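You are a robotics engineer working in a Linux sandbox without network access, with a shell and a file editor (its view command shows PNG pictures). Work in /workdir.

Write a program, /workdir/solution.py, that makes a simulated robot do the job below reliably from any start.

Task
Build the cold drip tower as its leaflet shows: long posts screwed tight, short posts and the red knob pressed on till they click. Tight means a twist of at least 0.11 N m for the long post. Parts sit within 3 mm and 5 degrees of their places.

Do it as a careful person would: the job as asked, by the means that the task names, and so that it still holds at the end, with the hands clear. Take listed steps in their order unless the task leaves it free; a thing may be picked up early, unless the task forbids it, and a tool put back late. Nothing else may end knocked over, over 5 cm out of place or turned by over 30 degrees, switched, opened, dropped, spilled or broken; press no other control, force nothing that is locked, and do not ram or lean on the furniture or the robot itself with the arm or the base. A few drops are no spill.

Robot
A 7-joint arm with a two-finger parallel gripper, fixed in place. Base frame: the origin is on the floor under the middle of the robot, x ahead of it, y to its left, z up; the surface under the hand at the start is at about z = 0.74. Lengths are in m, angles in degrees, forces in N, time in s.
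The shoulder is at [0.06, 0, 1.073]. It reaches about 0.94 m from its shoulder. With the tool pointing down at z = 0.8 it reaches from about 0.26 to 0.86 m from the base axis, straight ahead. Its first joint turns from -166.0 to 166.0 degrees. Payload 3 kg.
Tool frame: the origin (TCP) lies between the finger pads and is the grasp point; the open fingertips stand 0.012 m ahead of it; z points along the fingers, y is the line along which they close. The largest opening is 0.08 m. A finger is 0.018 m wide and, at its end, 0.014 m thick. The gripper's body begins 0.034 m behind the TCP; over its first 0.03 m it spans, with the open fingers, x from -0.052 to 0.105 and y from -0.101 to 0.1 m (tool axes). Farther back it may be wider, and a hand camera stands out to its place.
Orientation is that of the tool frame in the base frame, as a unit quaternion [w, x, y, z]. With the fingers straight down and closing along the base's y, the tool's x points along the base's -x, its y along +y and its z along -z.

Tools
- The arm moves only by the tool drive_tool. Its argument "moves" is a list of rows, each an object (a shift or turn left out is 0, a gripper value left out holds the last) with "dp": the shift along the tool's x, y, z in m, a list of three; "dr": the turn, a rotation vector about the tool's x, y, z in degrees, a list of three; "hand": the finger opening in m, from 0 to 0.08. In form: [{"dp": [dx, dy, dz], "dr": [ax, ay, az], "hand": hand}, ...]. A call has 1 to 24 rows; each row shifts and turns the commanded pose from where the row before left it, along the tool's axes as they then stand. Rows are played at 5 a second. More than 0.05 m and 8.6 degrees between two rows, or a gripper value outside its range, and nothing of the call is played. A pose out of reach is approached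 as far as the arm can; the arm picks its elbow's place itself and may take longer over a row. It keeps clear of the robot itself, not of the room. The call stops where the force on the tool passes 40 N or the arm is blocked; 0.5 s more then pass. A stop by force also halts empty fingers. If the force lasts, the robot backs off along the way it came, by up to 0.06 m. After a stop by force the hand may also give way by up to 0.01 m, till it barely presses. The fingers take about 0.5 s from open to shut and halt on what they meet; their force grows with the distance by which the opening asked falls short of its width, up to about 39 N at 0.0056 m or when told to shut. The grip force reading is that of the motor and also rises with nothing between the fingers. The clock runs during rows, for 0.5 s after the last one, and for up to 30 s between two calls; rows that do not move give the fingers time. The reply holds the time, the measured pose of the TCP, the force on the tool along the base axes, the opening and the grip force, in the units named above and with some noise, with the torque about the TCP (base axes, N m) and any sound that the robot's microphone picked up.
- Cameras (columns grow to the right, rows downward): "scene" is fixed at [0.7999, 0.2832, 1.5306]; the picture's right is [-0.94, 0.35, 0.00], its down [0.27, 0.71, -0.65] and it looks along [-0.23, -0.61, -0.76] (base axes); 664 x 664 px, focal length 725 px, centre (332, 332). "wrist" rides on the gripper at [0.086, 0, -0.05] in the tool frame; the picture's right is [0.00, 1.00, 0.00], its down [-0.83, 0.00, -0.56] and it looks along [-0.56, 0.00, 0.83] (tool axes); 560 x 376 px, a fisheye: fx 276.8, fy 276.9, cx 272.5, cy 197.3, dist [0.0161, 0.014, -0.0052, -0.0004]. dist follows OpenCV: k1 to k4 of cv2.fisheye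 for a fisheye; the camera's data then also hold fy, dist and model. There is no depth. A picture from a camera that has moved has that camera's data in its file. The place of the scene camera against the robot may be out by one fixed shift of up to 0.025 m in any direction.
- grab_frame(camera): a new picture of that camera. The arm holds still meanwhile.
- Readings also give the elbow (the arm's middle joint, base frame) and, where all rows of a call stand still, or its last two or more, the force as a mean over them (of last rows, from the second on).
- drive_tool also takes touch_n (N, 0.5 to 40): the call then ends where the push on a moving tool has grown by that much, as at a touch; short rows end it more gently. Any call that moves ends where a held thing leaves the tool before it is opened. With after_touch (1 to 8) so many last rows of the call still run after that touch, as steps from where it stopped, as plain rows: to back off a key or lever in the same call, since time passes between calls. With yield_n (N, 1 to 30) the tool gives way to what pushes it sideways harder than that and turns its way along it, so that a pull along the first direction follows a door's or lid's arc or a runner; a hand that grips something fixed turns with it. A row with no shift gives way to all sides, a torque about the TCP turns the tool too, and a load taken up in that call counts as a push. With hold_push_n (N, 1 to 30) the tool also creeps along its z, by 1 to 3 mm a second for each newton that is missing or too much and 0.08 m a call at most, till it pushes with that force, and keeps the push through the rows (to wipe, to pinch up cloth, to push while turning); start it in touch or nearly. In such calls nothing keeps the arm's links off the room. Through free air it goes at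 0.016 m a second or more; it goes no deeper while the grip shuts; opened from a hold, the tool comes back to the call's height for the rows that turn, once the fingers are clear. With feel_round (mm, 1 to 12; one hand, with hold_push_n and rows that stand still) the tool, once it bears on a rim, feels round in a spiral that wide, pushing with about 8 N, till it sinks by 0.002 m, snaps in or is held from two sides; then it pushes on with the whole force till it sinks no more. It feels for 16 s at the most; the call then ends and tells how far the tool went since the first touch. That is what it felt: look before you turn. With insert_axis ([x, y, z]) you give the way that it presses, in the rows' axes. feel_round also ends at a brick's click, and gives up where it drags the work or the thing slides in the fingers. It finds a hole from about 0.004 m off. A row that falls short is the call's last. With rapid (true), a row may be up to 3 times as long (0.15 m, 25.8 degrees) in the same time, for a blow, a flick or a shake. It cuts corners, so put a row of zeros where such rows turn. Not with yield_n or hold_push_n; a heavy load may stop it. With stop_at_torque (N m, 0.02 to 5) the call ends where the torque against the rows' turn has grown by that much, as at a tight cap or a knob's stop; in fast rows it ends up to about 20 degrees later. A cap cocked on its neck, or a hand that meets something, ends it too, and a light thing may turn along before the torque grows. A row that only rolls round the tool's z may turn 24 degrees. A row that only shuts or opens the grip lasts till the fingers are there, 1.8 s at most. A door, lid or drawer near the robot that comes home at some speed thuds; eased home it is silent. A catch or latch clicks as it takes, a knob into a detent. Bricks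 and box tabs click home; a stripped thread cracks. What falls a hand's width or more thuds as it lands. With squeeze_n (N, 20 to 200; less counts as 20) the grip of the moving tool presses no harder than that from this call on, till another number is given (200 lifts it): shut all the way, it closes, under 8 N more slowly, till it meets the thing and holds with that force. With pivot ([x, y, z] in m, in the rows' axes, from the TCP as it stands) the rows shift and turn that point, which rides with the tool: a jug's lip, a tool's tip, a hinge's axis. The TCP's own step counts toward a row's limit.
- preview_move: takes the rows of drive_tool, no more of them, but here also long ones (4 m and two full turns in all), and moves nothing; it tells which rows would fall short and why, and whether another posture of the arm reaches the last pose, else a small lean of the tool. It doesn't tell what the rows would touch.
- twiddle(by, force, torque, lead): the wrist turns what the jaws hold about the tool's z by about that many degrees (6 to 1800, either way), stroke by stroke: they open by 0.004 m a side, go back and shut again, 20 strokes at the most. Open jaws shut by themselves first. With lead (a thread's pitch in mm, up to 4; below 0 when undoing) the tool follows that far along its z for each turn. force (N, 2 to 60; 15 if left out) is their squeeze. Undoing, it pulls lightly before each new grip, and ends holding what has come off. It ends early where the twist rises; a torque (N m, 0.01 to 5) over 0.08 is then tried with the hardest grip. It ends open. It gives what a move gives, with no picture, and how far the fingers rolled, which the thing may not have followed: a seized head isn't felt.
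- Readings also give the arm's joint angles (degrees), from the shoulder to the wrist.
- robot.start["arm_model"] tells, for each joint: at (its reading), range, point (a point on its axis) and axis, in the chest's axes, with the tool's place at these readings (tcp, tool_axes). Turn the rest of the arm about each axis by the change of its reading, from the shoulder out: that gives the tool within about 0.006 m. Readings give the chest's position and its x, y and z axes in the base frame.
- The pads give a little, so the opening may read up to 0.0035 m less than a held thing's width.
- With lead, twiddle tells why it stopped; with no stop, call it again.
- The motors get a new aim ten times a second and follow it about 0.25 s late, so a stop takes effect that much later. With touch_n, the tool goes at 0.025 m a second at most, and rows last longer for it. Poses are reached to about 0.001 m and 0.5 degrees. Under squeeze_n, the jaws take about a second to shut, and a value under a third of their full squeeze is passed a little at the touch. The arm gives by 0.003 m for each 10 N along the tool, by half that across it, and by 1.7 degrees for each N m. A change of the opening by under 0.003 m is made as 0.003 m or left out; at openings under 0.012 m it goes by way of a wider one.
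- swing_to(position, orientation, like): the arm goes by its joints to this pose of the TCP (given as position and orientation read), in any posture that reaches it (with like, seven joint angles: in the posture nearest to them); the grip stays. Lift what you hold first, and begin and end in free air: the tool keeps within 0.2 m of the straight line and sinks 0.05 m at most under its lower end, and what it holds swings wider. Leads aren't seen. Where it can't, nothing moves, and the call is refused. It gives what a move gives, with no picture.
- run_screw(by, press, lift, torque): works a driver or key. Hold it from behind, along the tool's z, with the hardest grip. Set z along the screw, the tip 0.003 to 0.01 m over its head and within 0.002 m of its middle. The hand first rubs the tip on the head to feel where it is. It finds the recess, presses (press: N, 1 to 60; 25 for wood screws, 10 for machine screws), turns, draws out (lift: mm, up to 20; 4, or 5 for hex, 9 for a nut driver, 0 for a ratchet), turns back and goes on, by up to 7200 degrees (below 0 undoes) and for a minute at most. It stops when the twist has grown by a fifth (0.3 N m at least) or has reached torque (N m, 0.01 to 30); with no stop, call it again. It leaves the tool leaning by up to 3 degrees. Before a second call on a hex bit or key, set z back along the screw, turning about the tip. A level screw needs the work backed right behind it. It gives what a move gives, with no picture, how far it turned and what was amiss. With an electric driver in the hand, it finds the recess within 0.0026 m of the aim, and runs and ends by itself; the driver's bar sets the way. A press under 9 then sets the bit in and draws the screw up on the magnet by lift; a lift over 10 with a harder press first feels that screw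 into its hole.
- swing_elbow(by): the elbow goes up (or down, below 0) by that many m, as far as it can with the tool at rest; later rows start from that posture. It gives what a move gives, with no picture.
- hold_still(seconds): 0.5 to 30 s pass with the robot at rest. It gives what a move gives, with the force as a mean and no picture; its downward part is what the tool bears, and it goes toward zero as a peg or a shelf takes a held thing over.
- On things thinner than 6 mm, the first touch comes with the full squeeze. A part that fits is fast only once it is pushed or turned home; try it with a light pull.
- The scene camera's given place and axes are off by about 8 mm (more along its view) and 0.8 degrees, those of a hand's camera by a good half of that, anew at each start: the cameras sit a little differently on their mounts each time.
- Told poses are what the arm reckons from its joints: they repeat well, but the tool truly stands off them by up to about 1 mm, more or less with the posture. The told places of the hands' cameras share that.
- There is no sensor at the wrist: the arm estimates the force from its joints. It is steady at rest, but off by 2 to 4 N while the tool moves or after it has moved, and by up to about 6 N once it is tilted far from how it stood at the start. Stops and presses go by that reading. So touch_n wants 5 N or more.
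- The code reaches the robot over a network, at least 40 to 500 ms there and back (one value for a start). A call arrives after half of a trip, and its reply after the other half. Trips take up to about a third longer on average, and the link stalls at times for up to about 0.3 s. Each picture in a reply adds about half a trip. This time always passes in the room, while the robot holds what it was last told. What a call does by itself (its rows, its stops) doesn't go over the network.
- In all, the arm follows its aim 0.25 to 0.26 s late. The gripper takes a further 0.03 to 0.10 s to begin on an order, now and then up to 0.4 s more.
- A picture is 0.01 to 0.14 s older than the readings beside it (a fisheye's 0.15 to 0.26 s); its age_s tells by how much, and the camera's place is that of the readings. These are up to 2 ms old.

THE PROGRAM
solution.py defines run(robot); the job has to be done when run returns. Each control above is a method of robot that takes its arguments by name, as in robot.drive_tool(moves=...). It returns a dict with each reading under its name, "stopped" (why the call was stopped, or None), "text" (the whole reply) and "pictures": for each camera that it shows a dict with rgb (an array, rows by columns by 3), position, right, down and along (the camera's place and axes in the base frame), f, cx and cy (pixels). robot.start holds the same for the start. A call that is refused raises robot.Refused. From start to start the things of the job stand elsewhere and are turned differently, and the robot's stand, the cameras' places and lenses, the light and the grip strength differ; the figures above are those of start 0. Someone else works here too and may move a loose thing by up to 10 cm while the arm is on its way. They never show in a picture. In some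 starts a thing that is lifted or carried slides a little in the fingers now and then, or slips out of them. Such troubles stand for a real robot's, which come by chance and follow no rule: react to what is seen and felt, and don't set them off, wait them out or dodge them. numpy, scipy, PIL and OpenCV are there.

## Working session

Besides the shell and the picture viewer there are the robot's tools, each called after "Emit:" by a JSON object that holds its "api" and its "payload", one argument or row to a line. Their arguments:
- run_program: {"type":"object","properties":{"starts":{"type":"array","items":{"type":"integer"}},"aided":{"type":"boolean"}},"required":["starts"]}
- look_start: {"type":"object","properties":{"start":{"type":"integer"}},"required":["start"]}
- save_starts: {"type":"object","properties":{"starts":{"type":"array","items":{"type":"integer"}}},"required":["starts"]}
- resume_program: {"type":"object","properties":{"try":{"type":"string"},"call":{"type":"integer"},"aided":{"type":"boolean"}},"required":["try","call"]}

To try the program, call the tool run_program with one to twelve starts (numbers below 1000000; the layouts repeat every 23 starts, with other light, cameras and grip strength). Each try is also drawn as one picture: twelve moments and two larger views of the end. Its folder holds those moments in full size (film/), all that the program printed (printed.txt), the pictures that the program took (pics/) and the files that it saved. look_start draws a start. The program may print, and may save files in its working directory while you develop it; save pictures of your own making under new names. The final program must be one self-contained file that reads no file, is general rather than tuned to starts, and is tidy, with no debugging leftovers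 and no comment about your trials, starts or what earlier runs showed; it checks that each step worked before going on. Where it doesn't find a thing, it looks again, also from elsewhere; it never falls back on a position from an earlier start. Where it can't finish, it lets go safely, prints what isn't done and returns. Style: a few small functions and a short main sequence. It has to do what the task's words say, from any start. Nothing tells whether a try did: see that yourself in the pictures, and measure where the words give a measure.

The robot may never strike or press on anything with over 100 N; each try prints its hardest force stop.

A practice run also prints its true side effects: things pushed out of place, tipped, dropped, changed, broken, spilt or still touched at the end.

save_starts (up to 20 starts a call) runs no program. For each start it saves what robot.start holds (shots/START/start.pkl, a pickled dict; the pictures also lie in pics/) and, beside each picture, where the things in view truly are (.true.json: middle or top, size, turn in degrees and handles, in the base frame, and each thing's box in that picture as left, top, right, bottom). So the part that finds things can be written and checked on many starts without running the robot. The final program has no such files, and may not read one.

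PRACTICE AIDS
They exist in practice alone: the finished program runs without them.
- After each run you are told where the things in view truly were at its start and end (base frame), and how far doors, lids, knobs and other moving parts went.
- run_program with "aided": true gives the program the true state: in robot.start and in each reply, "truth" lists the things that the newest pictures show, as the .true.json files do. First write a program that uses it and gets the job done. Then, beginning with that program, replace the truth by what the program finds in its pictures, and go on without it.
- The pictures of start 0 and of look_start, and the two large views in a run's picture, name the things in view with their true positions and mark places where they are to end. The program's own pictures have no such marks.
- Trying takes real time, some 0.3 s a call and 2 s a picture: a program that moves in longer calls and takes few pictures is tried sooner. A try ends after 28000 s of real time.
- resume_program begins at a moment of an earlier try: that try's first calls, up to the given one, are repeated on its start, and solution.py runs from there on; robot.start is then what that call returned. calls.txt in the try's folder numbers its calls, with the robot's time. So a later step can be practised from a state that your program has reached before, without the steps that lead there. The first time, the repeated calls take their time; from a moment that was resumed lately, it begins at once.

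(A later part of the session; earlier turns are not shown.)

```bash
cd /workdir && cat src/a_model.py src/b_see.py
```

```text
"""Builds the cold drip tower of the leaflet.

Lengths are in mm and angles in degrees, except where they pass to or from the robot.
"""
from collections import Counter, namedtuple
from contextlib import suppress
from functools import cached_property
from itertools import combinations, product

import cv2
import numpy as np
from scipy.ndimage import maximum_filter1d
from scipy.optimize import least_squares
from scipy.spatial.transform import Rotation

TABLE = 740.0
LEVEL, UP = np.eye(3)[:2], np.eye(3)[2]
SHOULDER = np.array([60.0, 0.0, 1073.0])


class Trouble(Exception):
    """A step did not work."""


# ---------------------------------------------------------------- shapes

Solid = namedtuple("Solid", "round hx hy z0 z1 x y")
Ring = namedtuple("Ring", "r z x y", defaults=(0, 0))


def cyl(r, z0, z1, x=0, y=0):
    return Solid(True, r, r, z0, z1, x, y)


def box(hx, hy, z0, z1, x=0, y=0):
    return Solid(False, hx, hy, z0, z1, x, y)


def corners(d):
    return [(d, d), (-d, d), (-d, -d), (d, -d)]


LONG_AT, SHORT_AT = corners(51), corners(33)

# Each kind of part: its solids, and further circles that show on it. The origin is under its middle.
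SHAPES = {
    "base": ([box(68, 68, 6, 22), box(70, 70, 0, 6), cyl(33, 22, 36)] + [cyl(2.5, 22, 33, *c) for c in LONG_AT],
             [Ring(29, 36)]),
    "coaster": ([cyl(27.3, 0, 8)], []),
    "carafe": ([cyl(27, 0, 44), cyl(21, 56, 60)], [Ring(18.5, 60)]),
    "collar": ([cyl(23, 6, 15), cyl(17, 0, 6)], []),
    "long post": ([cyl(10.9, 0, 105.2), cyl(4.2, 105.2, 117.4)], []),
    "large shelf": ([box(65, 65, 0, 10)] + [cyl(2.8, 10, 21, *c) for c in SHORT_AT],
                    [Ring(23.2, 10)] + [Ring(4.9, 10, *c) for c in LONG_AT]),
    "amber glass": ([cyl(27.1, 20, 56), cyl(22, 0, 20)], [Ring(24.3, 56)]),
    "filter": ([cyl(18.5, 0, 4.8), cyl(4, 4.8, 42)], []),
    "spreader": ([cyl(27.1, 6, 15), cyl(22.6, 0, 6)], [Ring(24, 15)]),
    "short post": ([cyl(7.7, 0, 64.2), cyl(3.2, 64.2, 76.5)], []),
    "small shelf": ([box(44, 44, 0, 10)], [Ring(21.2, 10)] + [Ring(4, 10, *c) for c in SHORT_AT]),
    "blue glass": ([cyl(29, 16, 56), cyl(20, 0, 16)], [Ring(26.6, 56)]),
    "rod": ([cyl(3.4, 4, 71), cyl(1.7, 0, 4)], []),
    "rod top": ([cyl(3.4, 0, 7.3), cyl(2.8, 7.3, 8)], []),
    "lid": ([cyl(28.9, 6, 14), cyl(24.2, 0, 6)], [Ring(4.3, 14)]),
    "knob": ([cyl(10.9, 0, 14), cyl(9, 14, 16.1)], []),
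    "stand": ([box(20, 20, 0, 5), cyl(10.6, 5, 26)], []),
}
ROUNDED = {("carafe", 44), ("carafe", 56), ("rod", 4), ("knob", 14), ("rod top", 0)}


def turn(vector):
    return Rotation.from_rotvec(vector, degrees=True).as_matrix()


def turn_between(a, b):
    """The rotation vector that takes axes a to axes b, in the axes a."""
    return Rotation.from_matrix(a.T @ b).as_rotvec(degrees=True)


def heading(v):
    return float(np.degrees(np.arctan2(v[1], v[0])))


def azimuth(p):
    return heading(p[:2] - SHOULDER[:2])


def polar(angle, r, z):
    return turn(UP * angle) @ [r, 0, z] + SHOULDER * [1, 1, 0]


def length(v):
    return np.linalg.norm(v, axis=-1)


def skin(solids, spacing):
    """Points on the faces of the solids."""
    points = []
    for s in solids:
        spans = [np.linspace(-1, 1, int(size / spacing) + 2) for size in (2 * s.hx, 2 * s.hy, s.z1 - s.z0)]
        p = np.stack(np.meshgrid(*spans, indexing="ij"), -1).reshape(-1, 3)
        p = p[abs(p).max(1) == 1]
        if s.round:
            p[:, :2] *= (abs(p[:, :2]).max(1) / (length(p[:, :2]) + 1e-9))[:, None]
        points.append(p * [s.hx, s.hy, (s.z1 - s.z0) / 2] + [s.x, s.y, (s.z0 + s.z1) / 2])
    return np.vstack(points)


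class Thing:
    """A rigid shape at a place."""

    def __init__(self, kind, pos, rot=None, solids=None):
        self.kind, self.pos = kind, np.array(pos, float)
        self.rot = np.eye(3) if rot is None else rot
        self.solids, self.rings = SHAPES.get(kind, (solids, []))
        self.round = self.solids[0].round

    def at(self, pos, rot=None):
        return Thing(self.kind, pos, self.rot if rot is None else rot, self.solids)

    def take_place(self, other):
        self.pos, self.rot = other.pos, other.rot

    def moved_with(self, old, new):
        """Carried along by something that goes from the old place to the new one."""
        spin = Rotation.from_matrix(new.rot @ old.rot.T).as_matrix()
        return self.at(new.pos + spin @ (self.pos - old.pos), spin @ self.rot)

    def world(self, points):
        return np.asarray(points, float) @ self.rot.T + self.pos

    def local(self, points):
        return (points - self.pos) @ self.rot

    @property
    def height(self):
        return max(s.z1 for s in self.solids)

    @property
    def radius(self):
        return self.solids[0].hx * (1 if self.round else 1.42)

    @property
    def middle(self):
        return self.world(UP * self.height / 2)

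    @property
    def lean(self):
        return float(np.degrees(np.arccos(np.clip(self.rot[2, 2], -1, 1))))

    @property
    def fallen(self):
        return self.lean > 45

    @property
    def points(self):
        return self.world(skin(self.solids, 9))

    @property
    def bottom(self):
        return self.points[:, 2].min()

    @property
    def inverted(self):
        return self.lean > 135

    def flipped(self):
        """Turned over, with its main solid where it was."""
        return self.at(self.world(UP * (self.solids[0].z0 + self.solids[0].z1)), self.rot * [1, -1, -1])

    def spun(self, angle):
        return self.nudged(np.r_[0, 0, 0, 0, 0, angle])

    def nudged(self, step):
        """Shifted by step[:3] and turned about its middle by step[3:]."""
        spin = turn(step[3:])
        return self.at(self.middle + spin @ (self.pos - self.middle) + step[:3], spin @ self.rot)

    def distance(self, points):
        """How far the points are from the shape; below zero inside it."""
        p, best = self.local(points), np.inf
        for s in self.solids:
            x, y = abs(p[..., 0] - s.x), abs(p[..., 1] - s.y)
            gaps = [np.hypot(x, y) - s.hx] if s.round else [x - s.hx, y - s.hy]
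            gaps = np.array(gaps + [np.maximum(s.z0 - p[..., 2], p[..., 2] - s.z1)])
            outside = np.sqrt((np.maximum(gaps, 0) ** 2).sum(0))
            best = np.minimum(best, outside + np.minimum(gaps.max(0), 0))
        return best

    def hides(self, eye, points, margin):
        """Which points the shape, grown by the margin, hides from the eye."""
        start = self.local(eye)
        way = self.local(points) - start + 1e-9
        hidden = np.zeros(way.shape[:-1], bool)
        for s in self.solids:
            low = np.array([s.x - s.hx, s.y - s.hy, s.z0]) - margin
            high = np.array([s.x + s.hx, s.y + s.hy, s.z1]) + margin
            a, b = (low - start) / way, (high - start) / way
            enter, leave = np.minimum(a, b).max(-1), np.maximum(a, b).min(-1)
            if s.round:
                off = start[:2] - (s.x, s.y)
                flat = (way[..., :2] ** 2).sum(-1)
                mid = -(way[..., :2] @ off) / flat
                half = np.sqrt(np.maximum(mid ** 2 - (off @ off - (s.hx + margin) ** 2) / flat, 0))
                enter, leave = np.maximum(enter, mid - half), np.minimum(leave, mid + half)
            hidden |= np.maximum(enter, 0) < np.minimum(leave, 1)
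        return hidden

    def curves(self, eye, spacing):
        """The edges and outlines as seen from the eye: chains of points in the thing's own axes."""
        def line(a, b):
            return np.linspace(a, b, int(length(np.subtract(a, b)) / spacing) + 2)

        def circle(r, z, x, y):
            a = np.linspace(0, 2 * np.pi, max(9, int(6.3 * r / spacing)))
            return np.c_[x + r * np.cos(a), y + r * np.sin(a), z + 0 * a]

        eye, chains = self.local(eye), [circle(*ring) for ring in self.rings]
        for s in self.solids:
            if s.round:
                chains += [circle(s.hx, z, s.x, s.y) for z in (s.z0, s.z1) if (self.kind, z) not in ROUNDED]
                off = eye[:2] - (s.x, s.y)
                spread = np.arccos(min(1, s.hx / (length(off) + 1e-9)))
                for a in np.arctan2(off[1], off[0]) + np.array([-spread, spread]):
                    x, y = s.x + s.hx * np.cos(a), s.y + s.hx * np.sin(a)
                    chains.append(line((x, y, s.z0), (x, y, s.z1)))
            else:
                for z, (i, (u, v)) in product((s.z0, s.z1), enumerate(corners(1))):
                    a, b = corners(1)[i - 1]
                    chains.append(line((s.x + u * s.hx, s.y + v * s.hy, z), (s.x + a * s.hx, s.y + b * s.hy, z)))
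        return chains


FITTINGS = [box(12, 15, -88, -51, -41), box(19, 14, -76, -40, 87), box(25, 7, -100, -66, 55), cyl(55, -260, -110)]


def hand_shape(opening):
    """The gripper's body and its fingers, in the tool's axes."""
    solids = [box(20, 101, -62, -35), box(31, 103, -110, -62)]
    for side in (-1, 1):
        y = side * opening / 2
        solids += [box(9.5, 7, -10, 12, 0, y + side * 7), box(10.5, 7, -20, -10, 0, y + side * 14),
                   box(10.5, 7, -35, -20, 0, y + side * 19)]
    return solids


# ---------------------------------------------------------------- pictures

def sample(image, uv):
    """The image's values at the pixel places uv, of any shape."""
    flat = uv.reshape(-1, 2).astype(np.float32)
    padded = np.resize(flat, (len(flat) // 1024 + 1, 1024, 2))
    values = cv2.remap(image, padded, None, cv2.INTER_LINEAR, borderMode=cv2.BORDER_REPLICATE)
    return values.reshape(-1, *image.shape[2:])[:len(flat)].reshape(uv.shape[:-1] + image.shape[2:])


def edge_flow(tone, grain=None):
    """At each pixel, the direction of the edge as a vector of twice its angle; short where the edge is faint."""
    gx, gy = (cv2.Sobel(tone, cv2.CV_32F, i, 1 - i) / 8 for i in (1, 0))
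    xx, xy, yy = (np.einsum("ijk,ijk->ij", a, b) for a, b in ((gx, gx), (gx, gy), (gy, gy)))
    grain = grain or float(np.sqrt(np.median(xx + yy))) + 0.004
    return np.dstack([xx - yy, 2 * xy]) / (xx + yy + (2.5 * grain) ** 2)[..., None]


class View:
    """A picture of the wrist camera, with where the camera and the hand stood."""

    def __init__(self, picture, tool, tool_axes, opening):
        self.rgb = np.asarray(picture["rgb"], np.uint8)
        self.focal = np.array([picture["f"], picture["fy"]])
        self.centre = np.array([picture["cx"], picture["cy"]])
        self.lens = np.r_[np.asarray(picture["dist"], float)[::-1], 1.0]
        self.eye = np.array(picture["position"]) * 1000
        self.axes = Rotation.from_matrix(np.c_[picture["right"], picture["down"], picture["along"]]).as_matrix()
        self.hand = Thing("hand", tool, tool_axes, hand_shape(opening))
        self.tone = np.log(cv2.GaussianBlur(self.rgb.astype(np.float32), (0, 0), 0.7) + 25)
        middle = self.tone[20:-60:3, 60:-60:3].reshape(-1, 3)
        greyest = np.argsort(np.ptp(middle, axis=1))[:len(middle) // 4]
        grey = np.ptp(middle - np.median(middle[greyest], 0), axis=1) < 0.06
        self.tone -= np.median(middle[grey] - middle[grey, 1:2], 0) + np.median(middle[grey, 1])
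        self.flow = edge_flow(self.tone)

    def correct(self, error):
        """Shifts and turns the camera in its own axes; a seventh number raises it."""
        self.eye, self.axes = self.eye + self.axes @ error[:3] + UP * sum(error[6:]), self.axes @ turn(error[3:6])

    def project(self, points):
        q = (points - self.eye) @ self.axes
        r = np.hypot(q[..., 0], q[..., 1]) + 1e-9
        angle = np.arctan2(r, q[..., 2])
        return self.centre + self.focal * q[..., :2] * (angle * np.polyval(self.lens, np.minimum(angle, 1.4) ** 2) / r)[..., None]

    def rays(self, uv):
        """Unit rays through pixels, in the camera's axes."""
        m = (uv - self.centre) / self.focal
        angle = r = length(m) + 1e-9
        for _ in range(5):
            angle = r / np.polyval(self.lens, angle ** 2)
        return np.concatenate([m * (np.sin(angle) / r)[..., None], np.cos(angle)[..., None]], -1)

    def inside(self, uv):
        size = np.array(self.rgb.shape[1::-1])
        return (uv > 4).all(-1) & (uv < size - 5).all(-1) & (length((uv - self.centre) / self.focal) < 1.07)

    @cached_property
    def open_area(self):
        """A picture that is 1 where the lens shows something other than the hand."""
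        uv = np.dstack(np.meshgrid(*map(np.arange, self.rgb.shape[1::-1])))[::4, ::4] + 1.5
        clear = self.inside(uv) & ~self.hand.hides(self.eye, self.eye + 200 * self.rays(uv) @ self.axes.T, 4)
        return cv2.resize(clear.astype(np.float32), None, fx=4, fy=4)

    def sees(self, points, others):
        """Which of the points show in the picture, past the hand and the other things."""
        seen = self.inside(self.project(points))
        for other in [self.hand] + list(others):
            if seen.any():
                seen[seen] = ~other.hides(self.eye, points[seen], 0.6 if other is self.hand else -0.2)
        return seen

    def outline(self, thing, others, spacing=3.0):
        """The thing's visible edge points in its own axes, and their normals in the picture."""
        if (thing.middle - self.eye) @ self.axes[:, 2] < 0.25 * length(thing.middle - self.eye):
            return np.zeros((0, 3)), np.zeros((0, 2))
        step = spacing * length(thing.middle - self.eye) / self.focal[0]
        chains = thing.curves(self.eye, step)
        starts, own = np.vstack([c[:-1] for c in chains]), np.vstack([c[1:] for c in chains])
        ahead = np.vstack([np.vstack([c[2:], c[1] if length(c[0] - c[-1]) < 1e-6 else c[-1]]) for c in chains])
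        points = thing.world(own)
        along = self.project(thing.world(ahead)) - self.project(thing.world(starts))
        seen = self.sees(points, [thing] + others) & (length(along) > 0.8)
        self.ids = np.concatenate([[i] * (len(c) - 1) for i, c in enumerate(chains)])[seen]  #DEV
        along = along[seen] / length(along[seen])[:, None]
        return own[seen], np.c_[-along[:, 1], along[:, 0]]

    def edge_offsets(self, uv, normals, reach):
        """How far along each normal the nearest clear edge lies, and how clear it is (0 to 1)."""
        steps = np.arange(-reach - 2, reach + 2.1, 0.5)
        tones = sample(self.tone, uv[:, None] + steps[:, None] * normals[:, None])
        slope = length(tones[:, 2:] - tones[:, :-2])
        left, mid, right, steps = slope[:, :-2], slope[:, 1:-1], slope[:, 2:], steps[2:-2]
        peaks = np.sqrt(mid) * ((mid >= left) & (mid > right)) * np.exp(-(steps / reach) ** 2)
        best = np.arange(len(uv)), peaks.argmax(1)
        a, b, c = left[best], mid[best], right[best]
        offsets = steps[best[1]] + np.clip(0.25 * (c - a) / (2 * b - a - c + 1e-9), -0.25, 0.25)
        agree = self.agreement(uv + offsets[:, None] * normals, normals)
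        return offsets, np.clip(agree, 0, 1) * (peaks[best] > 0)

    def agreement(self, uv, normals):
        """Near 1 where the picture has an edge across the normal; 0 on average elsewhere."""
        x, y = normals[..., 0], normals[..., 1]
        flow = sample(self.flow, uv)
        return flow[..., 0] * (x * x - y * y) + flow[..., 1] * 2 * x * y


Fit = namedtuple("Fit", "thing score count")
NOTHING = Fit(None, 0.0, 0)
FLAT = (30, 30, 0.01, 0.01, 0.01, 20)


def lattice(reach, step, *axes):
    """Shifts up to the reach along each of the axes."""
    span = np.arange(-(reach // step), reach // step + 1) * step
    return np.array(list(product(span, repeat=len(axes)))) @ axes


def slide(guesses, views, others, shifts):
    """Of the guesses, each with any of the shifts, the one whose outline best meets the edges of the pictures."""
    best = -np.inf, guesses[0]
    for guess in guesses:
        total, count = np.zeros(len(shifts)), 20
        for view in views:
            own, normals = view.outline(guess, others, 5.0)
            if len(own):
                total += view.agreement(view.project(guess.world(own) + shifts[:, None]), normals).sum(1)
                count += len(own)
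        if total.max() / count > best[0] and total.any():
            best = total.max() / count, guess.at(guess.pos + shifts[total.argmax()])
    return best[1]


def edge_rows(thing, view, others, reach):
    """One row for each edge point: how it moves with the thing (6), how far off it is, how clear it is."""
    own, normals = view.outline(thing, others)
    if not len(own):
        return np.zeros((0, 8))
    uv = view.project(thing.world(own))
    slopes = np.column_stack([((view.project(thing.nudged(step).world(own)) - uv) * normals).sum(1) / 0.05
                              for step in np.eye(6) * 0.05])
    if thing.round:
        slopes[:, 3:] -= np.outer(slopes[:, 3:] @ thing.rot[:, 2], thing.rot[:, 2])
    return np.column_stack([slopes, *view.edge_offsets(uv, normals, reach)])


def solve(slopes, offsets, clear, freedom, moved, scale):
    """A robust least-squares step, held back by the freedom of each unknown."""
    step, prior = np.zeros(len(moved)), np.diag(1 / np.square(freedom, dtype=float))
    for _ in range(4):
        weights = clear / (1 + ((offsets - slopes @ step) / scale) ** 2)
        step = np.linalg.solve(slopes.T * weights @ slopes + prior, slopes.T @ (weights * offsets) - prior @ moved)
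    return step


def refine(thing, views, others, freedom=FLAT, reaches=(3, 2.5, 2, 1.5, 1.5)):
    """Fits the thing's outline to the edges. The freedom tells how far it may shift and turn."""
    moved = np.zeros(6)
    for reach in reaches:
        rows = np.vstack([edge_rows(thing, view, others, reach) for view in views] + [np.zeros((0, 8))])
        if not len(rows):
            return Fit(thing, 0.0, 0)
        slopes, offsets, clear = rows[:, :6], rows[:, 6], rows[:, 7]
        step = solve(slopes, offsets, clear, freedom, moved, 0.35 * reach)
        thing, moved = thing.nudged(step), moved + step
    return Fit(thing, float(np.mean(clear * np.exp(-(offsets - slopes @ step) ** 2))), len(rows))


# ---------------------------------------------------------------- the camera's mounting

def match_features(views):
    """Pairs of rays to the same spot: the two views' numbers and the two rays in the camera's axes."""
    sift, found, pairs = cv2.SIFT_create(contrastThreshold=0.015), [], []
    for view in views:
        spots, marks = sift.detectAndCompute(cv2.cvtColor(view.rgb, cv2.COLOR_RGB2GRAY), None)
        uv = np.array([spot.pt for spot in spots]) - 0.25
        keep = sample(view.open_area, uv) > 0.99
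        found.append((view.rays(uv[keep]), marks[keep]))
    for i, j in combinations(range(len(views)), 2):
        for near in cv2.BFMatcher().knnMatch(found[i][1], found[j][1], k=2):
            if len(near) == 2 and near[0].distance < 0.75 * near[1].distance:
                pairs.append(np.r_[i, j, found[i][0][near[0].queryIdx], found[j][0][near[0].trainIdx]])
    return np.array(pairs)


def intersect(views, pairs, error):
    """Where the paired rays meet, by how many pixels they miss, and whether they meet plausibly."""
    axes = np.array([view.axes for view in views])
    eyes, axes = np.array([view.eye for view in views]) + axes @ error[:3], axes @ turn(error[3:])
    i, j = pairs[:, :2].astype(int).T
    a, b = np.einsum("nij,nj->ni", axes[i], pairs[:, 2:5]), np.einsum("nij,nj->ni", axes[j], pairs[:, 5:])
    gap, normal = eyes[j] - eyes[i], np.cross(a, b)
    sine = length(normal) + 1e-9
    s, t = ((np.cross(gap, ray) * normal).sum(1) / sine ** 2 for ray in (b, a))
    points = eyes[i] + a * s[:, None]
    miss = (gap * normal).sum(1) / sine / np.hypot(s, t) * views[0].focal[0]
    return points, miss, (np.minimum(s, t) > 110) & (s < 800) & (sine > 0.12) & (points[:, 2] > TABLE - 40)


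def error_from_features(views, pairs):
    """The camera's shift and turn on its mount, roughly."""
    error = np.zeros(6)
    _, miss, sound = intersect(views, pairs, error)
    pairs = pairs[sound & (abs(miss) < 20)]
    for scale in (4, 1, 0.4):
        error = least_squares(lambda e: np.r_[intersect(views, pairs, e)[1], e[:3] / 40], error,
                              loss="cauchy", f_scale=scale).x
    return error


def error_from_edges(views, things, reach):
    """What is left of the camera's error, from one fit of all things in all views."""
    blocks, size = [], 7 + 6 * len(views) + 3 * len(things)
    for (i, view), (j, thing) in product(enumerate(views), enumerate(things)):
        rows = edge_rows(thing, view, neighbours(thing, things), reach)
        lever = np.cross(thing.middle - view.eye, view.axes.T).T * np.pi / 180
        block = np.zeros((len(rows), size + 2))
        block[:, :6] = np.c_[-rows[:, :3] @ view.axes, rows[:, :3] @ lever - rows[:, 3:6] @ view.axes]
        block[:, 6] = -rows[:, 2]
        block[:, 7 + 6 * i:13 + 6 * i] = block[:, :6]
        block[:, 7 + 6 * len(views) + 3 * j + np.arange(3)] = rows[:, [0, 1, 5]]
        block[:, size:] = rows[:, 6:]
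        blocks.append(block)
    rows = np.vstack(blocks)
    freedom = [9] * 7 + [0.15, 0.15, 0.15, 0.015, 0.015, 0.015] * len(views) + [5] * (3 * len(things))
    step = solve(rows[:, :size], rows[:, size], rows[:, -1] / 4, freedom, np.zeros(size), 0.35 * reach)
    for thing, (x, y, yaw) in zip(things, step[7 + 6 * len(views):].reshape(-1, 3)):
        thing.take_place(thing.nudged(np.r_[x, y, 0, 0, 0, yaw]))
    return step[:7]


def neighbours(thing, things):
    return [t for t in things if t is not thing and length(t.pos[:2] - thing.pos[:2]) < 110 + t.radius + thing.radius]
```

```bash
cd /workdir && cat src/c_find.py src/d_arm.py
```

```text
# ---------------------------------------------------------------- finding the parts

# Colours against the table's, as logarithms: the ranges of red over green, blue over green, and green.
WALNUT = (0.10, 0.28), (-0.24, -0.06), (-0.85, -0.05)
BEECH = (0.15, 0.26), (-0.38, -0.24), (-0.60, 0.05)
PALE = (0.14, 0.25), (-0.36, -0.23), (-0.15, 0.40)
BRASS = (0.10, 0.25), (-0.75, -0.24), (-0.70, 0.30)
AMBER = (0.22, 0.45), (-0.45, -0.22), (-0.75, -0.30)
GREEN = (-0.50, -0.14), (-0.30, -0.08), (-0.45, 0.20)
BLUE = (-0.35, -0.12), (0.13, 0.38), (-0.60, 0.00)
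RED = (0.55, 1.30), (-0.15, 0.15), (-1.20, -0.20)
BLACK = (-0.05, 0.05), (-0.04, 0.07), (-1.50, -0.60)
WHITE = (-0.03, 0.04), (-0.04, 0.06), (0.22, 0.80)
STEEL = (-0.03, 0.03), (0.0, 0.07), (-0.70, 0.80)
GREY = (-0.03, 0.04), (-0.04, 0.04), (-0.35, 0.30)
TAPE = (0.10, 0.24), (-0.90, -0.40), (-0.05, 0.45)
CLEAR = (-0.10, -0.045), (-0.05, 0.0), (-0.15, 0.25)

# How each kind shows: how many there are, the colour, the heights and radii between which it lies, a clear rim.
Look = namedtuple("Look", "count colour heights inner outer rim")
LOOKS = {
    "base": Look(1, WALNUT, [15], 42, 62, Ring(33, 36)),
    "large shelf": Look(1, WALNUT, [8], 26, 62, Ring(23, 8)),
    "small shelf": Look(1, WALNUT, [8], 24, 42, Ring(21, 8)),
    "long post": Look(4, BEECH, [15, 56, 95], 0, 8, None),
    "short post": Look(4, BLACK, [8, 36, 56], 0, 5, None),
    "rod": Look(1, BRASS, [42, 56, 68], 0, 2, None),
    "knob": Look(1, RED, [8], 0, 8, None),
    "amber glass": Look(1, AMBER, [36], 0, 22, Ring(27, 56)),
    "blue glass": Look(1, BLUE, [36], 0, 24, Ring(29, 56)),
    "collar": Look(1, GREEN, [15], 6, 20, Ring(23, 15)),
    "lid": Look(1, PALE, [15], 8, 26, Ring(29, 15)),
    "coaster": Look(1, PALE, [8], 0, 25, Ring(27, 8)),
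    "filter": Look(1, WHITE, [4], 8, 16, Ring(18, 4)),
    "spreader": Look(1, STEEL, [15], 0, 24, Ring(26.5, 15)),
    "carafe": Look(1, CLEAR, [36], 0, 22, Ring(20, 60)),
    "stand": Look(0, STEEL, [4], 12, 18, None),
}
ROD_FOOT = 6.0
# The kinds that can topple, and how far they then lean.
TOPPLED = {"long post": [90], "short post": [90], "rod": [90], "knob": [90], "amber glass": [76, 90],
           "blue glass": [61, 90], "carafe": [90], "filter": [111]}


def likeness(tones, colour):
    """How well the tones agree with a colour, from 0 to 1."""
    red, green, blue = np.moveaxis(tones, -1, 0)
    off = sum(((value - np.clip(value, *span)) / width) ** 2 for value, span, width
              in zip((red - green, blue - green, green), colour, (0.03, 0.03, 0.1)))
    return 1 / (1 + off * off)


class Overhead:
    """The pictures, laid out on level planes over a square round the centre."""
    STEP = 2.5
    X, Y = np.meshgrid(*[np.arange(-28, 29) * STEP] * 2)

    def __init__(self, views, centre, reach):
        span = np.arange(-reach, reach + 1, self.STEP)
        self.grid = np.dstack(np.meshgrid(span + centre[0], span + centre[1], centre[2])).astype(np.float32)
        self.views, self.layers = views, {}

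    def mean(self, height, measure):
        """The mean over the views of a measure of their tones on the plane at that height."""
        if height not in self.layers:
            self.layers[height] = [self.lay_out(view, self.grid + np.float32(UP * height)) for view in self.views]
        total, weights = 0, 0.15
        for layer in self.layers[height]:
            tones, weight = layer[..., :3].astype(np.float32), layer[..., 3:].astype(np.float32)
            total, weights = total + np.atleast_3d(measure(tones)) * weight, weights + weight
        return total / weights

    @staticmethod
    def lay_out(view, points):
        uv = view.project(points)
        weight = sample(view.open_area, uv) * np.minimum(1, (330 / length(points - view.eye)) ** 4)
        return np.dstack([sample(view.tone, uv), weight]).astype(np.float16)

    @staticmethod
    def peaks(score):
        tops = score * (score >= cv2.dilate(score, np.ones((13, 13))))
        return np.unravel_index(np.argsort(-tops, axis=None)[:30], score.shape)

    def standing(self, kind):
        """Upright things of that kind at the places that look most like it, the best first."""
        look, x, y = LOOKS[kind], self.X, self.Y
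        r = np.hypot(x, y) + 1e-6
        disc = (r >= look.inner) & (r <= look.outer + 1)
        colour = np.mean([self.mean(z, lambda tones: likeness(tones, look.colour)) for z in look.heights], 0)
        around = abs(r - look.outer - 9) < 3
        score = cv2.filter2D(colour, -1, disc / disc.sum() - (0 if look.rim else around / around.sum()))
        if look.rim:
            ring = np.exp(-((r - look.rim.r) / 2) ** 2)
            flow = self.mean(look.rim.z, lambda tones: edge_flow(tones, 0.012))
            score *= sum(cv2.filter2D(flow[..., i], -1, ring * k / r ** 2 / ring.sum())
                         for i, k in enumerate((x * x - y * y, 2 * x * y))) + 0.05
        return [Thing(kind, p + UP * ROD_FOOT * (kind == "rod")) for p in self.grid[self.peaks(score)]]

    def lying(self, kind, lean):
        """The same for toppled things, each either way round."""
        shape = Thing(kind, np.zeros(3), turn([0, lean, 0]))
        shape = shape.at(-shape.middle)
        height = -shape.bottom
        colour = self.mean(height, lambda tones: likeness(tones, LOOKS[kind].colour))
        scores = []
        for yaw in range(0, 180, 6):
            gaps = shape.distance(np.dstack([self.X, self.Y, 0 * self.X]) @ turn(UP * yaw))
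            inside, around = gaps < 0, abs(gaps - 7) < 3
            scores.append(cv2.filter2D(colour, -1, inside / inside.sum() - 0.5 * around / around.sum()))
        best = self.peaks(np.max(scores, 0))
        return [shape.nudged(np.r_[p + UP * height, 0, 0, yaw + flip])
                for p, yaw in zip(self.grid[best], 6 * np.argmax(scores, 0)[best]) for flip in (0, 180)]


def colour_match(thing, views, others):
    """How well the pictures show the thing's colour where it should be, from 0 to 1."""
    look = LOOKS[thing.kind]
    steps = np.arange(40)
    r = np.sqrt(np.linspace(look.inner ** 2, look.outer ** 2, 40))
    heights = np.minimum(np.resize(look.heights, 40), thing.height - 1)
    points, values = thing.world(np.c_[r * np.cos(2.4 * steps), r * np.sin(2.4 * steps), heights]), [[0]]
    for view in views:
        values.append(likeness(sample(view.tone, view.project(points)), look.colour)[view.sees(points, others)])
    return float(np.concatenate(values).mean())


def nearest_views(thing, views):
    views = [view for view in views if view.sees(thing.middle[None], []).any()] or views
    return sorted(views, key=lambda view: length(view.eye - thing.middle))[:5]


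def examine(guess, views, others, reach=4, swing=45, trust=0.0):
    """Fits a thing that rests near the guess. The score weighs its edges and, the less the trust, its colour."""
    views, others = nearest_views(guess, views), neighbours(guess, others)
    turns = lattice(0 if guess.round and not guess.fallen else swing, 130 / max(guess.radius, guess.height / 2), 1)
    guesses = [guess.spun(angle) for angle in turns]
    fit = refine(slide(guesses, views[:3], others, lattice(reach, 1.2, *LEVEL)), views, others)
    return weigh_colour(fit, views, others, trust)


def weigh_colour(fit, views, others, trust=0.0):
    return fit._replace(score=fit.score * min(1, trust + 1.5 * colour_match(fit.thing, views, others)))


def recognise(part, view, others, reach=8):
    """Fits a part that should be where it was last known to be."""
    return examine(part, [view], [other for other in others if other is not part], reach, 0.75 * reach, 0.5)


def search(kind, overhead, others, count):
    """The best fit for a part that stands or lies on the table."""
    fits = []
    for guesses in [overhead.standing(kind)] + [overhead.lying(kind, lean) for lean in TOPPLED.get(kind, [])]:
        for guess in [g for g in guesses if all(other.distance(g.middle) > 1 for other in others)][:count]:
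            slender = guess.height > 8 * guess.radius
            fits.append(examine(guess, overhead.views, others, *((16, 8 if slender else 90) if guess.fallen else ())))
    return best_settled(fits, overhead.views, others)


def best_settled(fits, views, others):
    fits = sorted(fits, key=lambda fit: -fit.score)[:3]
    return max((settle(fit, views, others) for fit in fits), key=lambda fit: fit.score, default=NOTHING)


def fit_freely(guess, views, others):
    views, others = nearest_views(guess, views), neighbours(guess, others)
    return weigh_colour(refine(guess, views, others, (9,) * 6, (9, 9, 7, 7, 5, 4, 3, 2, 1.5)), views, others)


def settle(fit, views, others):
    """Lets the fit rise, lean and turn over, if that suits the pictures clearly better."""
    def merit(free):
        return free.score - free.thing.inverted * (1 if free.thing.kind in ("coaster", "large shelf", "small shelf") else 0.04)

    free = max((fit_freely(guess, views, others) for guess in (fit.thing, fit.thing.flipped())), key=merit)
    return free if len(views) > 1 and merit(free) > merit(fit) + 0.08 else fit


def tumbled(kind, views, others, centre):
    """Guesses for a part that may lean on anything: a swarm of poses creeps to where all pictures show its colour."""
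    def coloured(points):
        colour, seen = np.moveaxis(sum(sample(m, view.project(points)) for m, view in zip(maps, views)), -1, 0)
        return (colour / (seen + 0.5)) ** 2

    def merit(points):
        taken = [points[..., 2] < TABLE - 1] + [other.distance(points) < -1 for other in others]
        return coloured(points) - 2 * np.any(taken, 0)

    maps = [np.dstack([cv2.GaussianBlur(likeness(view.tone, LOOKS[kind].colour), (0, 0), 1.5) * view.open_area,
                       view.open_area]) for view in views]
    others = [other for other in others if length(other.pos[:2] - centre[:2]) < 260]
    shape, chance = Thing(kind, np.zeros(3)), np.random.default_rng(0)
    own = chance.choice(skin(shape.solids, 3) - shape.middle, 70)
    spots = centre + chance.uniform(-1, 1, (200000, 3)) * 150
    spots = spots[np.argsort(-coloured(spots))[:20000]]
    pos, rot, best = spots[np.argsort(-merit(spots))[:int(shape.radius * 20)]], np.zeros((250, 3, 3)), np.full(250, -9.0)
    pos, rot[:] = chance.choice(pos, 250), np.eye(3)
    for size in np.geomspace(30, 1, 170):
        new_pos = pos + chance.normal(0, size / 3, (250, 3))
        new_rot = turn(chance.normal(0, 2 * size, (250, 3))) @ rot
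        score = merit(new_pos[:, None] + own @ new_rot.transpose(0, 2, 1)).mean(1)
        up = score > best
        pos[up], rot[up], best[up] = new_pos[up], new_rot[up], score[up]
    tumbled.best = np.sort(best)[::-1]  #DEV
    return [shape.at(pos[i] - rot[i] @ shape.middle, rot[i]) for i in np.argsort(-best)]


def overlap(a, b):
    return length(a.pos[:2] - b.pos[:2]) < a.solids[0].hx + b.solids[0].hx - 3


def find(kinds, overhead, known):
    """The best fits for the kinds listed (a kind may come more than once) that keep clear of the known things."""
    fits, found, wanted = [], [], list(kinds)
    for kind in dict.fromkeys(kinds):
        guesses = [g for g in overhead.standing(kind) if not any(overlap(g, k) for k in known)]
        fits += [examine(guess, overhead.views, known) for guess in guesses[:LOOKS[kind].count + 4]]
    find.fits = fits  #DEV
    for fit in sorted(fits, key=lambda f: -f.score):
        taken = known + [f.thing for f in found]
        if fit.thing.kind in wanted and not any(overlap(fit.thing, other) for other in taken):
            wanted.remove(fit.thing.kind)
            found.append(fit)
    return found


def find_leaflet(points):
    """The leaning leaflet and its prop, as a fan of sheets, from the spots printed on its front."""
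    lean, best = 30.0, np.zeros(len(points), bool)
    for yaw in azimuth(np.median(points, 0)) + np.arange(-70, 70.0):
        depth = points @ turn(UP * yaw) @ turn([0, lean, 0])[:, 0]
        on = abs(depth - np.median(depth)) < 4
        if on.sum() > best.sum():
            best, facing = on, turn(UP * yaw)
    if best.sum() < 30:
        raise Trouble("the leaflet is not to be seen")
    x, y, z = (points[best] @ facing).T
    left, right = np.percentile(y, [0.4, 99.6])
    ridge = facing @ [np.median(x + (TABLE + 265 - z) * np.tan(np.radians(lean))), (left + right) / 2, TABLE + 265]
    half = 218 + max(0, 390 - right + left) / 2
    return [Thing("leaflet", ridge, facing @ turn([0, angle, 0]), [box(15, half, -306, 0, 13)]) for angle in (lean, 18, 6)]


class Patches:
    """Marked patches of the table, taken as solid up to a height."""

    def __init__(self, overhead, marked, height):
        marked = cv2.morphologyEx(marked.astype(np.uint8), cv2.MORPH_OPEN, np.ones((5, 5)))
        self.gaps = cv2.distanceTransform(1 - marked, cv2.DIST_L2, 5) * overhead.STEP
        self.corner, self.top = overhead.grid[0, 0, :2], TABLE + height

    def distance(self, points):
        gaps = sample(self.gaps, (points[..., :2] - self.corner) / Overhead.STEP)
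        return np.maximum(gaps, points[..., 2] - self.top)


def find_clutter(overhead, things):
    """Apart from the known things: where the table is not seen to be bare, and where something tall stands on it."""
    def bare(tones):
        return likeness(tones, GREY) * np.exp(-cv2.blur(length(edge_flow(tones, 0.02)), (7, 7)) / 0.25)

    gaps = np.min([thing.distance(overhead.grid + UP * 20) for thing in things], 0)
    low, high, seen, tape = (overhead.mean(z, measure)[..., 0] for z, measure in (
        (4, bare), (56, bare), (56, np.ones_like), (4, lambda tones: cv2.blur(likeness(tones, TAPE), (15, 15)))))
    return (Patches(overhead, (gaps > 30) & (low < 0.25), 20),
            Patches(overhead, (gaps > 55) & (seen > 0.4) & (tape < 0.1) & (np.maximum(high, low) < 0.15 * seen), 65))


# ---------------------------------------------------------------- the arm

Pose = namedtuple("Pose", "pos rot")
DOWN = np.diag([-1.0, 1.0, -1.0])
STRETCH, CEILING = 715.5, 1125.0
CAMERA, CAMERA_AXIS = np.array([86.0, 0.0, -50.0]), np.array([-0.56, 0.0, 0.83])


def frame(yaw, tilt=0.0):
    """Tool axes: pointing down, turned by yaw, then tilted so that the camera's side rises."""
    return turn(UP * yaw) @ DOWN @ turn([0, tilt, 0])


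def raised(pose, by):
    return Pose(pose.pos + UP * by, pose.rot)


def tilt_of(pose):
    return float(np.degrees(np.arccos(np.clip(-pose.rot[2, 2], -1, 1))))


def to_coordinates(pose):
    """A pose as azimuth, reach, height, roll and two leans. Straight lines in these suit the arm's joints."""
    angle = azimuth(pose.pos)
    roll, *leans = Rotation.from_matrix(turn(UP * -angle) @ pose.rot @ DOWN).as_euler("zyx", degrees=True)
    return np.r_[angle, length(pose.pos[:2] - SHOULDER[:2]), pose.pos[2], (roll + 135) % 360 - 135, leans]


def from_coordinates(c):
    return Pose(polar(*c[:3]), turn(UP * c[0]) @ Rotation.from_euler("zyx", c[3:], degrees=True).as_matrix() @ DOWN)


def way_between(a, b, step):
    """Poses that lead from a to b, at most a step and 7.5 degrees apart."""
    p, q = to_coordinates(a), to_coordinates(b)
    d = q - p
    shift = length([np.radians(d[0]) * max(p[1], q[1]), d[1], d[2]])
    spin = np.hypot(abs(d[0] + d[3]) + abs(d[0]) / 2, 1.3 * length(d[4:]))
    count = int(max(shift / step, spin / 7.5)) + 1
    return [from_coordinates(p + d * (i + 1) / count) for i in range(count)]


class Arm:
    """The robot, with its latest readings."""

    def __init__(self, robot):
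        self.robot, self.camera_errors, self.bumps, self.clicked = robot, [], [], False
        self.note(robot.start)

    def note(self, reply):
        w, x, y, z = reply["orientation"]
        self.pose = Pose(np.array(reply["position"]) * 1000, Rotation.from_quat([x, y, z, w]).as_matrix())
        self.width, self.reply = reply["grip_width"] * 1000, reply
        self.clicked |= any(sound in str(reply.get("heard")) for sound in ("snap", "click"))

    def call(self, control, **arguments):
        try:
            self.note(getattr(self.robot, control)(**arguments))
        except self.robot.Refused as refusal:
            raise Trouble(f"the robot refused a move ({refusal})") from refusal
        log_call(self, control, arguments)  #DEV

    def follow(self, way, **options):
        """Drives through the poses; tells whether it came to their end."""
        for first in range(0, len(way), 24):
            poses = [self.pose] + way[first:first + 24]
            rows = [{"dp": (a.rot.T @ (b.pos - a.pos) / 1000).round(6).tolist(),
                     "dr": turn_between(a.rot, b.rot).round(3).tolist()} for a, b in zip(poses, poses[1:])]
            self.call("drive_tool", moves=rows, **options)
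            if self.reply["stopped"] or length(self.pose.pos - poses[-1].pos) > 8:
                return False
        return True

    def move(self, *poses, step=35.0, still=0):
        """Drives through free air by way of the poses; more slowly where the way leads down."""
        way = [pose for a, b in zip((self.pose,) + poses, poses)
               for pose in way_between(a, b, min(step, 15) if b.pos[2] < a.pos[2] - 5 else step)]
        came = self.follow(way + way[-1:] * still)
        if not came and not self.reply["stopped"] and length(self.pose.pos - way[-1].pos) < 30:
            came = self.follow(way_between(self.pose, way[-1], 10))
        if not came:
            why = self.reply["stopped"] or "out of reach"
            if "left the tool" in why:
                raise Trouble("a part has slipped from the fingers")
            self.bumps.append(Bump(*self.pose))
            raise Trouble(f"the arm did not get through ({why})")

    def elbow_aside(self):
        return abs(self.reply["joint angles"][2])

    def reset_posture(self):
        """Swings the upper arm back into the upright plane through the hand, which stays where it is."""
        like = [azimuth(self.pose.pos), 0, 0, *self.reply["joint angles"][3:]]
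        self.call("swing_to", position=self.reply["position"], orientation=self.reply["orientation"], like=like)

    def feel_to(self, pose, force=6.0):
        """Goes slowly toward the pose, and stops at a touch."""
        self.follow(way_between(self.pose, pose, max(2.0, length(pose.pos - self.pose.pos) / 23)), touch_n=force)

    def jaws(self, opening):
        self.call("drive_tool", moves=[{"hand": float(np.clip(opening, 0, 80)) / 1000}, {}], squeeze_n=60)

    def look(self):
        view = View(self.robot.grab_frame(camera="wrist")["pictures"]["wrist"], *self.pose, self.width)
        for error in self.camera_errors:
            view.correct(error)
        log_view(view)  #DEV
        return view


# ---------------------------------------------------------------- keeping clear

class Bump(Pose):
    """A pose in which the arm was held up, by something that the pictures did not show."""

    def distance(self, points):
        return np.full(points.shape[:-1], np.inf)

    def near(self, pose):
        return length(pose.pos - self.pos) < 35 and length(turn_between(pose.rot, self.rot)) < 22


def hand_points(opening):
    solids = hand_shape(opening)
    return np.vstack([skin(solids[:2] + FITTINGS, 17), skin(solids[2:], 9)])


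def wrist_place(pose):
    flange = pose.pos - 210 * pose.rot[:, 2]
    outward = np.cross(pose.rot[:, 2], np.cross(flange - SHOULDER, pose.rot[:, 2]))
    return flange - 88 * outward / length(outward)


def stretch(pose):
    return length(wrist_place(pose) - SHOULDER)


def strain(pose):
    """Above 0 near the end of the arm's reach or of its wrist's roll, above 1 beyond it."""
    return max(0, stretch(pose) - STRETCH + 8, abs(to_coordinates(pose)[3] - 45) - 151) / 8


def reachable(pose):
    return strain(pose) < 1 and stretch(pose) > 230 and pose.pos[2] < CEILING


def clearance(poses, points, obstacles):
    """For each pose, the least gap between the obstacles and the points (in the tool's axes) or the forearm."""
    hands = np.array([points @ pose.rot.T + pose.pos for pose in poses])
    wrists = np.array([wrist_place(pose) for pose in poses])[:, None]
    forearms = wrists + np.linspace(0, 0.5, 7)[:, None] * (SHOULDER + UP * 100 - wrists)
    left = np.cross(UP, wrists - SHOULDER)
    forearms = np.hstack([forearms, forearms[:, :4] + 65 * left / length(left)[..., None] + UP * 20])
    gaps = np.full(len(poses), 99.0)
    for obstacle in obstacles:
        if isinstance(obstacle, Bump):
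            gaps[[obstacle.near(pose) for pose in poses]] = -1
        gaps = np.minimum(gaps, obstacle.distance(forearms).min(1) - 75)
        near = obstacle.distance(hands[:, ::12]).min(1) < 90
        if near.any():
            gaps[near] = np.minimum(gaps[near], obstacle.distance(hands[near]).min(1))
    return gaps


def best_pose(poses, points, obstacles, least, roll=45.0):
    """Of the poses that the hand can come down to, the one with most room, least lean and a roll near the given one."""
    poses = [p for p in poses if reachable(p) and reachable(raised(p, 60))
             and (points @ p.rot[2]).min() + p.pos[2] > TABLE - 2]
    if not poses:
        return None
    gaps = np.min([clearance([raised(p, by) for p in poses], points, obstacles) for by in (0, 30, 70, 130)], 0)
    c = np.array([to_coordinates(p) for p in poses])
    merit = np.minimum(gaps, 16) - 0.012 * abs(c[:, 3] - roll) - 0.15 * length(c[:, 4:]) - 100 * (gaps < least)
    merit += 0.05 * c[:, 4] - [6 * strain(p) + 12 * abs(p.rot[2, 1]) for p in poses]
    best_pose.gap = gaps[merit.argmax()]  #DEV
    return poses[merit.argmax()] if gaps.max() >= least else None


def within_reach(pose):
    """The pose, drawn toward the robot as far as it takes."""
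    c = to_coordinates(pose)
    c[2] = min(c[2], CEILING)
    while stretch(from_coordinates(c)) > STRETCH:
        c[1] -= 4
    return from_coordinates(c)


def route(start, goal, points, obstacles, floor):
    """A way from start to goal that keeps above the floor and rises over what stands between them."""
    across = [start] + way_between(start, goal, 25)
    heights = np.r_[start.pos[2], [min(start.pos[2], goal.pos[2])] * (len(across) - 2), goal.pos[2]].clip(floor)

    def lifted(i):
        return within_reach(raised(across[i], heights[i] - across[i].pos[2]))

    tight = np.arange(1, len(across) - 1)
    while len(tight) and heights.max() < CEILING:
        tight = tight[clearance([lifted(i) for i in tight], points, obstacles) < 22]
        heights[tight] += 15
    heights = maximum_filter1d(heights, 3)
    heights = np.minimum(np.maximum.accumulate(heights), np.maximum.accumulate(heights[::-1])[::-1])
    return [lifted(i) for i in range(len(across))] + [goal]
```

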